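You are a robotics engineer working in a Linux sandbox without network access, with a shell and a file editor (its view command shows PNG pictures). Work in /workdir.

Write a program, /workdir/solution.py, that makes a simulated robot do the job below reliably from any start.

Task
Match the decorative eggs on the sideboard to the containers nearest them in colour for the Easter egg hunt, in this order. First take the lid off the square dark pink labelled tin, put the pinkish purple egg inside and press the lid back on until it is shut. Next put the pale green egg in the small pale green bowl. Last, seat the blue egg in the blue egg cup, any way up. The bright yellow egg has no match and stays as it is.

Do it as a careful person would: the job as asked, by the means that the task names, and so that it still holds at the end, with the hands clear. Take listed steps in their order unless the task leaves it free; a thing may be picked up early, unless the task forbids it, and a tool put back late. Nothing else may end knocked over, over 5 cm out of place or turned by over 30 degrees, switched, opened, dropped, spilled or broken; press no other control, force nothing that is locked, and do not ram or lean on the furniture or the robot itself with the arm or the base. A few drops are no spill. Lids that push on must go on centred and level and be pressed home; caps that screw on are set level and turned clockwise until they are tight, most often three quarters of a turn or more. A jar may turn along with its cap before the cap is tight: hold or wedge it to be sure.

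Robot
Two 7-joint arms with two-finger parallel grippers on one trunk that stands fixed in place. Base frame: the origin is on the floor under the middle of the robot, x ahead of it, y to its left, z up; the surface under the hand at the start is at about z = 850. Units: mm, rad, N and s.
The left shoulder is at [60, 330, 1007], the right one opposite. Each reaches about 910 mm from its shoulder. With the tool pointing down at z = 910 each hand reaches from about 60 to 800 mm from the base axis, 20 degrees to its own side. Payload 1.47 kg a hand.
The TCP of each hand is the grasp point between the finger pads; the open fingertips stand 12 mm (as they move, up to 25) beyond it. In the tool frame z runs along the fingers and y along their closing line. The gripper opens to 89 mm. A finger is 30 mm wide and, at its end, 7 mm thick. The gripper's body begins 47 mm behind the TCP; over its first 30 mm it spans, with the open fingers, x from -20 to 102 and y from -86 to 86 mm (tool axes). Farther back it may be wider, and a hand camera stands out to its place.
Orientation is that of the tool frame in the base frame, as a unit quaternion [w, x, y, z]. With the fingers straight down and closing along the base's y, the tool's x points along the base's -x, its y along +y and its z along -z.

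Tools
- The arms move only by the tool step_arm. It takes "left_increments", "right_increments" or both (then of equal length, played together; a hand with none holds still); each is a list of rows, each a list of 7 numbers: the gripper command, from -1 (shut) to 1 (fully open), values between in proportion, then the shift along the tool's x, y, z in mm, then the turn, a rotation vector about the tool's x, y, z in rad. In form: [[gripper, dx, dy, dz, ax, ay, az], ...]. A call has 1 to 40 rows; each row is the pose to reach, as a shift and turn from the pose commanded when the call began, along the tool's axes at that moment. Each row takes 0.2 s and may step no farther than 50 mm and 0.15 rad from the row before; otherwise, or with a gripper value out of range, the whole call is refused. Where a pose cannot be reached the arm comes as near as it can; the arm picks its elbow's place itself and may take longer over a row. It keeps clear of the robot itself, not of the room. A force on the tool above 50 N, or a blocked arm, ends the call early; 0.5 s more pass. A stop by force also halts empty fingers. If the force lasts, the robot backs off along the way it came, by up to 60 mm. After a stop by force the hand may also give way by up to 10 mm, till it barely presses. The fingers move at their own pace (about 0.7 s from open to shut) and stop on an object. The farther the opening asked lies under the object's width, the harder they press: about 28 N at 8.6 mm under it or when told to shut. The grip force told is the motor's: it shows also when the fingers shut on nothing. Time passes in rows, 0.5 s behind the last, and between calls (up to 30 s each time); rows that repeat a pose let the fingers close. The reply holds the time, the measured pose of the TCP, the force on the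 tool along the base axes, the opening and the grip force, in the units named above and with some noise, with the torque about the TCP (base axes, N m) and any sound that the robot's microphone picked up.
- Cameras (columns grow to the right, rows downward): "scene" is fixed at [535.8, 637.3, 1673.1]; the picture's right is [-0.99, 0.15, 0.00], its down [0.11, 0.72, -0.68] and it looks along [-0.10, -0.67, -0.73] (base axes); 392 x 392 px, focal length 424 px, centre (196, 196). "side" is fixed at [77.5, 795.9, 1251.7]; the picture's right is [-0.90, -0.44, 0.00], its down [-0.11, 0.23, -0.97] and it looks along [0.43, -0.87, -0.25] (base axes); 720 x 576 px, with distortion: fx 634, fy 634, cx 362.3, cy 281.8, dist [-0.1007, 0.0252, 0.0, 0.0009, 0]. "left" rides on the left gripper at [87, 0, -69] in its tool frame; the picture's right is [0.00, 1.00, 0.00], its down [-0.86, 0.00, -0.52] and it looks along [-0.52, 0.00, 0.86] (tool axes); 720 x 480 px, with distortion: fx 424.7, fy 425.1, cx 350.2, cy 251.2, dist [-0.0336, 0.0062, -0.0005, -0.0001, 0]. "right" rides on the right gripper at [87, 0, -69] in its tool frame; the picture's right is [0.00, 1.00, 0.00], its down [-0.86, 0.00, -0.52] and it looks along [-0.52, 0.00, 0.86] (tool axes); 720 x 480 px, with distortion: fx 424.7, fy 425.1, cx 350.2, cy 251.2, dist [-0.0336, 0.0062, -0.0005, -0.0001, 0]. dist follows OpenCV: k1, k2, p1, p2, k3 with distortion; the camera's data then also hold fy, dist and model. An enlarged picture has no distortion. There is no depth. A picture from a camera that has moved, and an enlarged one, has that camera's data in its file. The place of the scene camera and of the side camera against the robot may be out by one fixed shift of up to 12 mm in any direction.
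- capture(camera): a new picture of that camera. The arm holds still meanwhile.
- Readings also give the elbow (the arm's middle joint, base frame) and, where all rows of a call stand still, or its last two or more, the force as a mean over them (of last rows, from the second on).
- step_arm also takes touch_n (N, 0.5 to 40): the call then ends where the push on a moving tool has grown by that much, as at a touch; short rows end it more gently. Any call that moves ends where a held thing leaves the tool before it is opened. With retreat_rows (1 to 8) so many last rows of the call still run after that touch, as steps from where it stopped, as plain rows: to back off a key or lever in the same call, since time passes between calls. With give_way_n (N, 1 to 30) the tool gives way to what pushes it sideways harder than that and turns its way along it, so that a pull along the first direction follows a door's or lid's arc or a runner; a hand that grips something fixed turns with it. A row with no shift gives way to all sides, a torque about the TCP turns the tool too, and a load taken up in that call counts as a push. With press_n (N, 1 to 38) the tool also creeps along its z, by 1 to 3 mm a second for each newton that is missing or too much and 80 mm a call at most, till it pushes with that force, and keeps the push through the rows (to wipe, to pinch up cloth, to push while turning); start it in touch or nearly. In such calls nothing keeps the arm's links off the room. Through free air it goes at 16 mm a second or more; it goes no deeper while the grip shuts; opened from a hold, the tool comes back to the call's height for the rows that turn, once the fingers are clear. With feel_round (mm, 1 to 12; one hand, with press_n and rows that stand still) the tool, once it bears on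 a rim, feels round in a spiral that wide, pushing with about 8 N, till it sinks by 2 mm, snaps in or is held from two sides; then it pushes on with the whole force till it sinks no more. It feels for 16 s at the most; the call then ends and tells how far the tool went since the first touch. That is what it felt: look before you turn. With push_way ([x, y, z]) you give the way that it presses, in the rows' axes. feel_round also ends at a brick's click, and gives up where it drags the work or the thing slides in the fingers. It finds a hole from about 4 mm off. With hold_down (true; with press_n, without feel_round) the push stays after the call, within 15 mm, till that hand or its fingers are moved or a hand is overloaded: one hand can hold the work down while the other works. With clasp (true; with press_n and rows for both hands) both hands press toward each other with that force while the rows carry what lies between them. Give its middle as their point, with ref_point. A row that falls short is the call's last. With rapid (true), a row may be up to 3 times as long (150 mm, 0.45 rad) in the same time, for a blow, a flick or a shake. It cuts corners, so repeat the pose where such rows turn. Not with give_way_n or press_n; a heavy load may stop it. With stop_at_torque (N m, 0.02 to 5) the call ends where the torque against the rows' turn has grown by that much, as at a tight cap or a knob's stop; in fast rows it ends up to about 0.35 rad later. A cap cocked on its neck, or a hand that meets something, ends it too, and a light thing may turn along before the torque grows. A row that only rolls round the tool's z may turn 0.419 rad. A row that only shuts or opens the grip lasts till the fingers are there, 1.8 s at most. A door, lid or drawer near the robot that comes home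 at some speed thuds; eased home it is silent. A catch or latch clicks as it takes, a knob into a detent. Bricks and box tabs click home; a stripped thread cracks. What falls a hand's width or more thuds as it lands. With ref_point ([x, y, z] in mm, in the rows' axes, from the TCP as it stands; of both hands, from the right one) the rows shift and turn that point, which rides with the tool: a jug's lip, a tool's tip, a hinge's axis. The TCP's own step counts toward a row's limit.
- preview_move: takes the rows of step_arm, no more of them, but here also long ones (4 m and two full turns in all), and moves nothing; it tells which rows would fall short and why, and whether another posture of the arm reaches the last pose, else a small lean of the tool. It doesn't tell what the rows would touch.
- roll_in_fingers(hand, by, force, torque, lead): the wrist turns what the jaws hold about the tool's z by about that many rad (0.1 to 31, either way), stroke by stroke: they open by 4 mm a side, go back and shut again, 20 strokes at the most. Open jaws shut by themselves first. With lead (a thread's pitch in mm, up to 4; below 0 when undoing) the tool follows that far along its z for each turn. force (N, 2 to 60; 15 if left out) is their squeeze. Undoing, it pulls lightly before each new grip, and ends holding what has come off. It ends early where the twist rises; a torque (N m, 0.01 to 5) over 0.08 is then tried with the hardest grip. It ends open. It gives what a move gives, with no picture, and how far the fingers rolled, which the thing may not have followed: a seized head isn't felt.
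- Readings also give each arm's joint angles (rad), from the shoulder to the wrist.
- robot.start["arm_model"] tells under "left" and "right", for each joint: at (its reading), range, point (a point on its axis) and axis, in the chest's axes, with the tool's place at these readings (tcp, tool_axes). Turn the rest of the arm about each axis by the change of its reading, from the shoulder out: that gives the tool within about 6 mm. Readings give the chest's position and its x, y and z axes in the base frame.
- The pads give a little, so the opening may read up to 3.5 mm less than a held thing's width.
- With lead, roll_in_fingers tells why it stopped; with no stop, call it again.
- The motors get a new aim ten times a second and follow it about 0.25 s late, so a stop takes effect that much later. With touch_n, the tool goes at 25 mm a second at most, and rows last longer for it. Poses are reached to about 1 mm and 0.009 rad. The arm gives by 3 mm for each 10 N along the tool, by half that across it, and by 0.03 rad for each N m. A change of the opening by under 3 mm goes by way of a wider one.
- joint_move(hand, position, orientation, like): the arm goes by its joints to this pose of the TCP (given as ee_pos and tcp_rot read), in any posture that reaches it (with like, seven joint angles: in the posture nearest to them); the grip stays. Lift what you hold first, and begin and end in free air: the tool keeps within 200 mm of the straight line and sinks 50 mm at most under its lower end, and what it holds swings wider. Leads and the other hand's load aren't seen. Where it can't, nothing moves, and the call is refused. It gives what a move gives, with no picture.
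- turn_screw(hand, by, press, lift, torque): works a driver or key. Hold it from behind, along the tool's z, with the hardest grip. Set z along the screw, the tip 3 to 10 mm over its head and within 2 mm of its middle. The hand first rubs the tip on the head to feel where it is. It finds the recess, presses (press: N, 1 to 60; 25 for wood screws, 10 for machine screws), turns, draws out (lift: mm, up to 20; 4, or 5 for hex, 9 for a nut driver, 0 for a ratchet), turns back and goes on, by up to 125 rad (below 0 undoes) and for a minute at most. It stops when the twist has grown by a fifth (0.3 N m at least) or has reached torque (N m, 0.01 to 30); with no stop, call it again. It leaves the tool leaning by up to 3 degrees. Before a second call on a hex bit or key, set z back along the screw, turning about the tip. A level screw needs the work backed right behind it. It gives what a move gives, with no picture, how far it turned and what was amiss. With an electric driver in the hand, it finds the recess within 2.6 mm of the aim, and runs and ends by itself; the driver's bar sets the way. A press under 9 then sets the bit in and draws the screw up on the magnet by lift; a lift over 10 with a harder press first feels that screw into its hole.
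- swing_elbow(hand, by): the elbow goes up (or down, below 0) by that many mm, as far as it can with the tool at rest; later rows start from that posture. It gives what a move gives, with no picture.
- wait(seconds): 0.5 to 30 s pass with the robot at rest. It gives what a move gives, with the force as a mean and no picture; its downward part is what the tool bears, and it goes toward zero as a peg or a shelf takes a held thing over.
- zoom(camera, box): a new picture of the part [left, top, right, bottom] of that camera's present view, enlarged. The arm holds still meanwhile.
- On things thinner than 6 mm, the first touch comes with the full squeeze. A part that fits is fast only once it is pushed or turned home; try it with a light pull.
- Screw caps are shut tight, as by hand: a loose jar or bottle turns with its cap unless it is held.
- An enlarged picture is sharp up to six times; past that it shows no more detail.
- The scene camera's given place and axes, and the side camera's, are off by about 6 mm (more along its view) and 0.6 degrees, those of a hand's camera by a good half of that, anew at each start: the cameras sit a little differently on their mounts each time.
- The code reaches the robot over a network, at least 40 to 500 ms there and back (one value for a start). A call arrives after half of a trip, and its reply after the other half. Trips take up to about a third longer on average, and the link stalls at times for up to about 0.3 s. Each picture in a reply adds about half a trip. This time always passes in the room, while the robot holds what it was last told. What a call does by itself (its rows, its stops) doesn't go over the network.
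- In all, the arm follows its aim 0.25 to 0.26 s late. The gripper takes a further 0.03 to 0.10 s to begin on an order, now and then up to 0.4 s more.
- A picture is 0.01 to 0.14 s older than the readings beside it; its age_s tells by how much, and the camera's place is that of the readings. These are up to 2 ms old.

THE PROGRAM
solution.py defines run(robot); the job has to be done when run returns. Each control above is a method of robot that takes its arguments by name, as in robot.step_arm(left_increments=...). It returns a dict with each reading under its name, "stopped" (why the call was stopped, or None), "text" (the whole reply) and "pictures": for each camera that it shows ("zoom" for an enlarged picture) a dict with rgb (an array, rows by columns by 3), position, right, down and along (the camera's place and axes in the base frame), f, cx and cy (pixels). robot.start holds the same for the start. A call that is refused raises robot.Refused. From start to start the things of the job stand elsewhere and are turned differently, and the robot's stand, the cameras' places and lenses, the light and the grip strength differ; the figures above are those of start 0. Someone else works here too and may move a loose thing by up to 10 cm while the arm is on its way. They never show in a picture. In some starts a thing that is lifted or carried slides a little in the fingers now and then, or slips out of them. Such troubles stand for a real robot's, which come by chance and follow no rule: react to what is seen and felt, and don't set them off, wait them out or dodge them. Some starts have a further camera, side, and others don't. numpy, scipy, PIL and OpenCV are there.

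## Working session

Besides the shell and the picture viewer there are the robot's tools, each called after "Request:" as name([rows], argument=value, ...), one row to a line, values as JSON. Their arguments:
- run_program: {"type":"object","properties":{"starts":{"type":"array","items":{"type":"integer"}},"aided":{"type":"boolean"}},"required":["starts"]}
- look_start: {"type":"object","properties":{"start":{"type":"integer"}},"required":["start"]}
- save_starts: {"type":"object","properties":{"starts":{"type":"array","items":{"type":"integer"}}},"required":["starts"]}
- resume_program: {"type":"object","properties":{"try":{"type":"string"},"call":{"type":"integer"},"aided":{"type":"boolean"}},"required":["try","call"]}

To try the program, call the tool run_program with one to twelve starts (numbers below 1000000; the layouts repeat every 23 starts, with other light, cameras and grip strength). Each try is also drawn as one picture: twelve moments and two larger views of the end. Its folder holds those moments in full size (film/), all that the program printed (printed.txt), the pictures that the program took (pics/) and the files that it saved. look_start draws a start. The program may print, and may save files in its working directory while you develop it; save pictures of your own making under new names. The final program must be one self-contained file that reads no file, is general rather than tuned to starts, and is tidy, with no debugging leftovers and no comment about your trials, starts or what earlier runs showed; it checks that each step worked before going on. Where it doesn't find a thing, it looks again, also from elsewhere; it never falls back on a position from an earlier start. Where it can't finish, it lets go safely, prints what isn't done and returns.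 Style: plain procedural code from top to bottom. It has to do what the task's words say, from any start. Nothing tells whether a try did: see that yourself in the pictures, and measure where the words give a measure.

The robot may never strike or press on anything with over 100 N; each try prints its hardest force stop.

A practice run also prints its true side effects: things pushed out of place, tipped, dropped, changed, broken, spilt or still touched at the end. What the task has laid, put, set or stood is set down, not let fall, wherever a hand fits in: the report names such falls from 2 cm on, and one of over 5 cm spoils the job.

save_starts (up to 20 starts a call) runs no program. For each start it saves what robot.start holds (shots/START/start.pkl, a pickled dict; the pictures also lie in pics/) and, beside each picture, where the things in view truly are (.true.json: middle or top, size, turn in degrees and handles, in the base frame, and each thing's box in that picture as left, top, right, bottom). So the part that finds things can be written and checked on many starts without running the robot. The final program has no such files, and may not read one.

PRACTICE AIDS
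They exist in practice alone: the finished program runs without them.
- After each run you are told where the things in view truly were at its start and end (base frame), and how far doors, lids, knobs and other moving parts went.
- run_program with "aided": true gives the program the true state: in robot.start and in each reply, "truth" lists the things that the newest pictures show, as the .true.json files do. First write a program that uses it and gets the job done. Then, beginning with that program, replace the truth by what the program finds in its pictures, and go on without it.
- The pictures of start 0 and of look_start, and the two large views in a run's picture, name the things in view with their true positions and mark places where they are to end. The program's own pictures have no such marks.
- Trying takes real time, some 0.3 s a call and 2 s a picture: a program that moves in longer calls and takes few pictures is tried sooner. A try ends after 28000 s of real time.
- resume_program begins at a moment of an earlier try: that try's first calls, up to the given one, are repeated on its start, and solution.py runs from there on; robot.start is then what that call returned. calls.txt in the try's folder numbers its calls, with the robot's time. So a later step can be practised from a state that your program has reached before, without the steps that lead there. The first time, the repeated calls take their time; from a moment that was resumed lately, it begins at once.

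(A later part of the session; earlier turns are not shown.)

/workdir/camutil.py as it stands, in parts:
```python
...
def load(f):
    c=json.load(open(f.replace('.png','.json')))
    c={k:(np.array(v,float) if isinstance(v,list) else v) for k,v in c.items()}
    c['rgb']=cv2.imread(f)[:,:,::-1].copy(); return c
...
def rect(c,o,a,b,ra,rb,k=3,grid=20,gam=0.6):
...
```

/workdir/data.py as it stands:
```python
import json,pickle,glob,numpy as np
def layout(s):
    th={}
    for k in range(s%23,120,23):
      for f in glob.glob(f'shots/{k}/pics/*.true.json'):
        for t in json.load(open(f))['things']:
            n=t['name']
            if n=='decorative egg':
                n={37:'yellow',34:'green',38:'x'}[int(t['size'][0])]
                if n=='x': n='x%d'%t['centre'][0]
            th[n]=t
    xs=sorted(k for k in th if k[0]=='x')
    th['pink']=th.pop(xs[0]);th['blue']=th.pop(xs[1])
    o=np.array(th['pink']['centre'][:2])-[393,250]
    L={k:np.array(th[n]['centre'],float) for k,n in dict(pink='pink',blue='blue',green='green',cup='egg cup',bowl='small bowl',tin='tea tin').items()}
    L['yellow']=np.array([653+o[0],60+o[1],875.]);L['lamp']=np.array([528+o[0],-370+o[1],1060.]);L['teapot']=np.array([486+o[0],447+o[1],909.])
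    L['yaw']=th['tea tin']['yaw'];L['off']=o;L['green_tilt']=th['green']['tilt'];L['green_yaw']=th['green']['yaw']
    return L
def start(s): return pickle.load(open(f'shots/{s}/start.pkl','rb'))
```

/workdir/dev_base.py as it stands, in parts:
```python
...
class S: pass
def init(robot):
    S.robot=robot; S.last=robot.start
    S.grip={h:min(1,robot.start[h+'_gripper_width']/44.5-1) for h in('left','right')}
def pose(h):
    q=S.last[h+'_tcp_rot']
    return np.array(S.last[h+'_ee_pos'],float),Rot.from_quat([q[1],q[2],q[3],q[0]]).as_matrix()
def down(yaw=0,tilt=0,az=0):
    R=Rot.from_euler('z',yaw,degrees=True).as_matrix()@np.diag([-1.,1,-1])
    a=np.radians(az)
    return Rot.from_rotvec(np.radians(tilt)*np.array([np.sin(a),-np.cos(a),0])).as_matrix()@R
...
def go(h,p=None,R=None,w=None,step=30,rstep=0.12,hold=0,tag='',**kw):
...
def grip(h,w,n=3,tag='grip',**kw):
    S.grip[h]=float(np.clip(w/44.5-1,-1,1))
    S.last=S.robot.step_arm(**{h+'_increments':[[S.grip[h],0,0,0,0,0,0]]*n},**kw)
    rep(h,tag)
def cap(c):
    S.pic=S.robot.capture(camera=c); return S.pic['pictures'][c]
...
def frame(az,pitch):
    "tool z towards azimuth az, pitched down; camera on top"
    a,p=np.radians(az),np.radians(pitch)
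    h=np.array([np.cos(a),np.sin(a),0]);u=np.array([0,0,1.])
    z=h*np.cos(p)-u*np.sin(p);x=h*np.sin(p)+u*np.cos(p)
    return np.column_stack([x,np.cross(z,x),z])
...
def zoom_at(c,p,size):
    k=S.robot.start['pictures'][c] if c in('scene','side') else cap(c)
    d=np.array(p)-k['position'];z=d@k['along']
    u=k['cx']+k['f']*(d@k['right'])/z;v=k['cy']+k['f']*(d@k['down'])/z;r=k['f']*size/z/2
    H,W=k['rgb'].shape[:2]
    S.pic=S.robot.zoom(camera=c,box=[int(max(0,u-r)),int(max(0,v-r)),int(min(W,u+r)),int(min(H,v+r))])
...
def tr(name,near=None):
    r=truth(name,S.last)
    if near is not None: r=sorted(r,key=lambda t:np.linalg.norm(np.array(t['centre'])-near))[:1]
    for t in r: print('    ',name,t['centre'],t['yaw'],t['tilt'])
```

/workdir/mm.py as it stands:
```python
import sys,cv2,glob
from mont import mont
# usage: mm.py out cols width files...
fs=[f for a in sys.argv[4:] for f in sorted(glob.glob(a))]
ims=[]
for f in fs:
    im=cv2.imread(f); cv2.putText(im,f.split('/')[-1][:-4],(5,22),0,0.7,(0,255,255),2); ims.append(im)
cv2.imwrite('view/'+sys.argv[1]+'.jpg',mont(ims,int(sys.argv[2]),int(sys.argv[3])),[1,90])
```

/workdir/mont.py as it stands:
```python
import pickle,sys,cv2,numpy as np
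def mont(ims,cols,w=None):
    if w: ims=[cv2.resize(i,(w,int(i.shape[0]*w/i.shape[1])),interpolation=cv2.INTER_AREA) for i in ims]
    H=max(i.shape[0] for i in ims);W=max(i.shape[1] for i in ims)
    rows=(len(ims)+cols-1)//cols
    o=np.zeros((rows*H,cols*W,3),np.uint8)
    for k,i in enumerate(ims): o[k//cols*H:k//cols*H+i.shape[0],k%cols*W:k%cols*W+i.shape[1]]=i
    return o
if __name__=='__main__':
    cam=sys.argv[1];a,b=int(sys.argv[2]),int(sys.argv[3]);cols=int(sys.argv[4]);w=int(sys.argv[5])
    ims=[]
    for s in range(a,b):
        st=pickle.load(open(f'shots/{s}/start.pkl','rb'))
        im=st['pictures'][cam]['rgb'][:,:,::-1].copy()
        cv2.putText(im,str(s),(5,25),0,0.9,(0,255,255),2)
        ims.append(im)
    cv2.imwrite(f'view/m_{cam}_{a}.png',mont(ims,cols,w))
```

View /workdir/view/a.jpg

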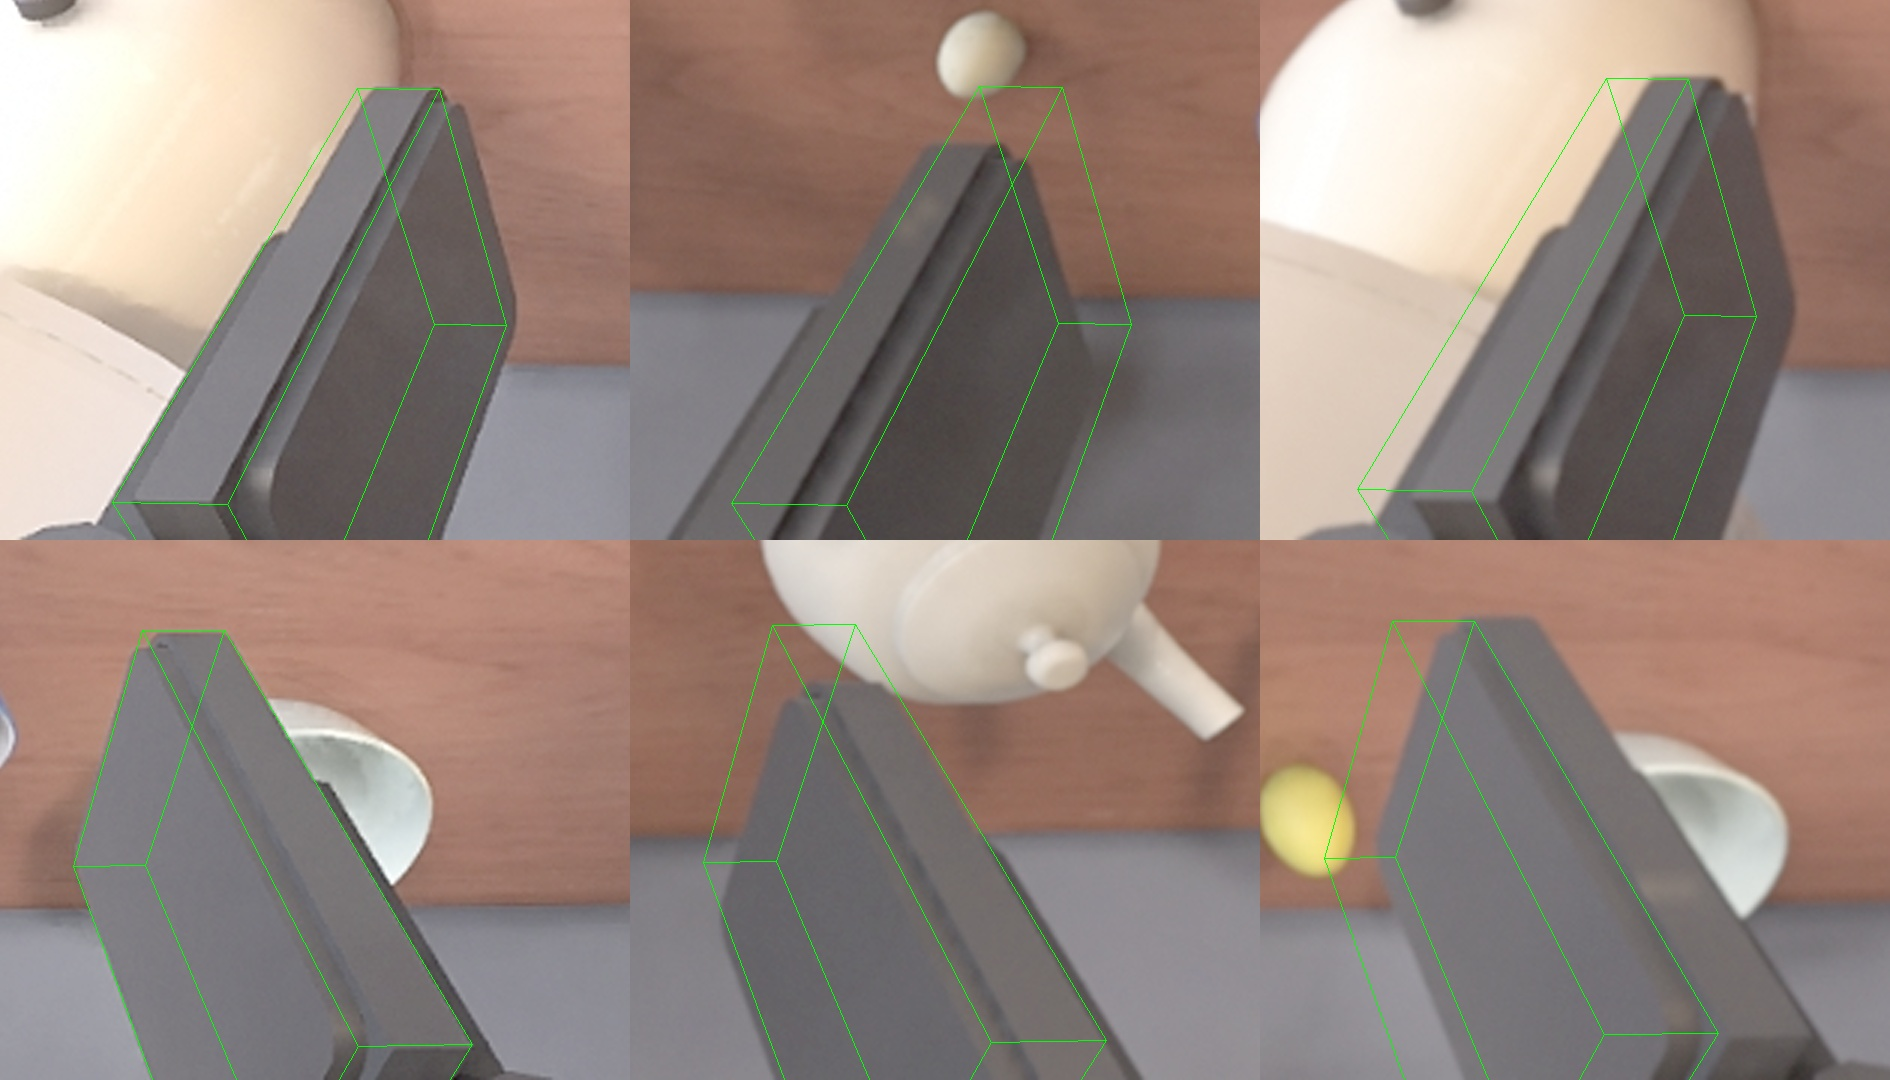

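```bash
cd /workdir; cat > fcal.py <<'E'
import numpy as np,cv2
from scipy.spatial.transform import Rotation
from scipy.ndimage import map_coordinates
from data import *
LENS=np.array([86.6,0,-68.6]); AX=np.array([[0,1,0],[-.8563,0,-.5165],[-.5165,0,.8563]])
def fingertip(w): return np.sqrt(55**2-(w/2-9)**2)-30
# (x, y beyond the pad, z from the tip) from, to, count
EDGES=np.array([[[15,2,0],[15,6,0]],[[10,0,0],[-11,0,0]],[[-15,0,-5],[-15,0,-22]],[[15,7,-2],[15,7,-10]],[[9,13,-15],[9,13,-30]]],float)
COUNT=[6,16,12,8,10]
def model(w):
    P=[];T=[];I=[]
    for side in(-1,1):
        for i,((a,b),n) in enumerate(zip(EDGES,COUNT)):
            P.append((np.linspace(a,b,n)+[0,w/2,fingertip(w)])*[1,side,1]);T.append(np.tile((b-a)*[1,side,1],(n,1)));I+=[i]*n
    return (np.vstack(P)-LENS)@AX.T,np.vstack(T)@AX.T,np.array(I)
def prep(k):
    K=np.array([[k['f'],0,k['cx']-.5],[0,k['fy'],k['cy']-.5],[0,0,1]]);K2=K.copy();K2[1,1]=k['f']
    return cv2.undistort(k['rgb'],K,k['dist'],None,K2),k['f'],K[:2,2]
def fit(k,w,ret=False):
    rgb,f,c=prep(k)
    L=np.log(cv2.GaussianBlur(rgb.astype(np.float32),(0,0),1.0)+15)
    gx=cv2.Sobel(L,-1,1,0,ksize=1)/2;gy=cv2.Sobel(L,-1,0,1,ksize=1)/2
    P,T,I=model(w)
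    def px(P): return c+f*P[...,:2]/P[...,2:]
    def at(m): return px((P-m[:3])@Rotation.from_rotvec(m[3:]).as_matrix())
    t=px(P+.01*T)-px(P);n=np.c_[t[:,1],-t[:,0]];n/=np.linalg.norm(n,axis=1)[:,None]
    def strength(uv):
        uv=uv.astype(np.float32);s=uv.shape[:-1];uv=uv.reshape(-1,len(P),2)
        g=[cv2.remap(G,uv,None,cv2.INTER_LINEAR) for G in(gx,gy)]
        return np.linalg.norm(g[0]*n[:,:1]+g[1]*n[:,1:],axis=-1)
    r=np.arange(-10,10.1,.6);grid=np.stack(np.meshgrid(r,r,np.arange(-10,10.1,1.25)),-1).reshape(-1,3)
    sc=np.minimum(strength(px(P-grid[:,None])),.04).mean(1)
    m=np.r_[grid[sc.argmax()],0,0,0]
    prior=np.array([3,3,3,.005,.005,.005])
    for reach in(4,3,2,2):
        d=np.arange(-reach,reach+.01,.1);uv=at(m)
        s=strength(uv+d[:,None,None]*n);j=s.argmax(0);e=d[j]
        wt=np.minimum(s.max(0)/.05,1)*(abs(e)<reach-.05)/(1+(e/(reach/3))**2)
        J=np.stack([((at(m+dm)-uv)*n).sum(1)/dm.sum() for dm in np.diag(prior*.01)],1)
        H=J.T@(J*wt[:,None])/1.0+np.diag(prior**-2.);m=m+np.linalg.solve(H,J.T@(wt*e)/1.0-m/prior**2)
    if ret: return m,e,wt,I,at(m),rgb,n
    return m
if __name__=='__main__':
    np.set_printoptions(precision=3,suppress=True,linewidth=150)
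    D=[(s,h,start(s)) for s in range(100) for h in('left','right')]
    D=[(s,h,st['pictures'][h],st[h+'_gripper_width']) for s,h,st in D]
    for it in range(3):
        R=[fit(k,w,True) for s,h,k,w in D]
        M=np.array([r[0] for r in R]);E=np.array([r[1] for r in R]);W=np.array([r[2] for r in R]);I=R[0][3]
        print('mean',M.mean(0),'std',M.std(0),'max',abs(M).max(0),'wt',np.percentile(W.mean(1),[0,2,10,50]))
        # move the edges so that the mean mount is nominal
        P,T,_=model(88.8);k=D[0][2];f=k['f'];c=np.array([k['cx'],k['cy']])-.5;n=R[0][6]
        seen=np.mean([r[4] for r in R],0)+np.nan_to_num((E*W).sum(0)/W.sum(0))[:,None]*n
        px=lambda P:c+f*P[...,:2]/P[...,2:]
        off=((seen-px(P))*n).sum(1)
        for i,axis in enumerate([2,2,0,1,1]):
            old=EDGES.copy();EDGES[i,:,axis]+=1;g=((px(model(88.8)[0])-px(P))*n).sum(1)[I==i];EDGES[:]=old
            dd=(g*off[I==i]).sum()/(g*g).sum();EDGES[i,:,axis]+=dd;print(i,round(dd,2),(off[I==i]-g*dd).round(1)[::3])
    print(EDGES.round(2).tolist())
    print([(D[i][0],D[i][1]) for i in np.argsort(W.mean(1))[:8]])
    from mont import mont
    ims=[]
    for i in np.argsort(W.mean(1))[:6]:
        im=cv2.resize((255*(R[i][5][:,:,::-1]/255.)**.6).astype(np.uint8),None,fx=1.3,fy=1.3)
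        for u in R[i][4]: cv2.circle(im,(int(u[0]*1.3+.6),int(u[1]*1.3+.6)),1,(0,255,0),-1)
        ims.append(im[400:])
    cv2.imwrite('view/a.jpg',mont(ims,2))
E
time python3 fcal.py
```

```text
mean [ 0.021 -0.824  1.313 -0.004  0.     0.001] std [2.264 1.956 3.859 0.001 0.002 0.003] max [ 8.191  6.673 10.916  0.007  0.005  0.009] wt [0.288 0.443 0.523 0.59 ]
0 -1.2 [0.4 0.  0.  0.2]
1 -1.26 [-0.2 -0.2 -0.2 -0.2 -0.2 -0.2 -0.2 -0.2 -0.2 -0.2 -0.2]
2 0.58 [-0.1 -0.1 -0.1 -0.1 -0.1 -0.1 -0.1 -0.1]
3 0.54 [ 0.1 -0.  -0.1 -0.1 -0.   0. ]
4 0.12 [ 0.2  0.1 -0.1 -0.2 -0.1 -0.   0.1]
mean [-0.019 -0.113 -0.038 -0.001  0.001  0.001] std [2.24  1.933 3.994 0.002 0.002 0.003] max [ 7.289  5.92  10.572  0.006  0.005  0.011] wt [0.341 0.678 0.753 0.816]
0 -0.05 [0.3 0.  0.1 0.3]
1 -0.02 [-0.2 -0.2 -0.2 -0.2 -0.2 -0.2 -0.2 -0.2 -0.2 -0.2 -0.1]
2 0.11 [-0.1 -0.  -0.  -0.  -0.  -0.1 -0.1 -0.1]
3 0.08 [ 0.3 -0.  -0.   0.   0.   0.1]
4 0.01 [ 0.2  0.1  0.  -0.1 -0.   0.   0.2]
mean [-0.023 -0.013 -0.147 -0.     0.001  0.001] std [2.244 1.929 3.997 0.002 0.002 0.003] max [ 7.315  5.769 10.474  0.004  0.005  0.012] wt [0.352 0.702 0.769 0.829]
0 -0.02 [0.3 0.1 0.1 0.3]
1 0.01 [-0.2 -0.2 -0.2 -0.2 -0.2 -0.2 -0.2 -0.2 -0.2 -0.2 -0.1]
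2 0.01 [-0.1 -0.  -0.  -0.  -0.1 -0.1 -0.1 -0.1]
3 0.01 [ 0.2  0.  -0.   0.   0.   0.1]
4 -0.0 [ 0.2  0.1  0.  -0.1 -0.   0.1  0.2]
[[[15.0, 2.0, -1.27], [15.0, 6.0, -1.27]], [[10.0, 0.0, -1.26], [-11.0, 0.0, -1.26]], [[-14.29, 0.0, -5.0], [-14.29, 0.0, -22.0]], [[15.0, 7.64, -2.0], [15.0, 7.64, -10.0]], [[9.0, 13.13, -15.0], [9.0, 13.13, -30.0]]]
[(32, 'right'), (60, 'left'), (79, 'left'), (13, 'right'), (85, 'right'), (68, 'left'), (16, 'right'), (92, 'right')]
real	5m27.386s
user	4m59.469s
sys	1m7.993s
```

View /workdir/view/a.jpg

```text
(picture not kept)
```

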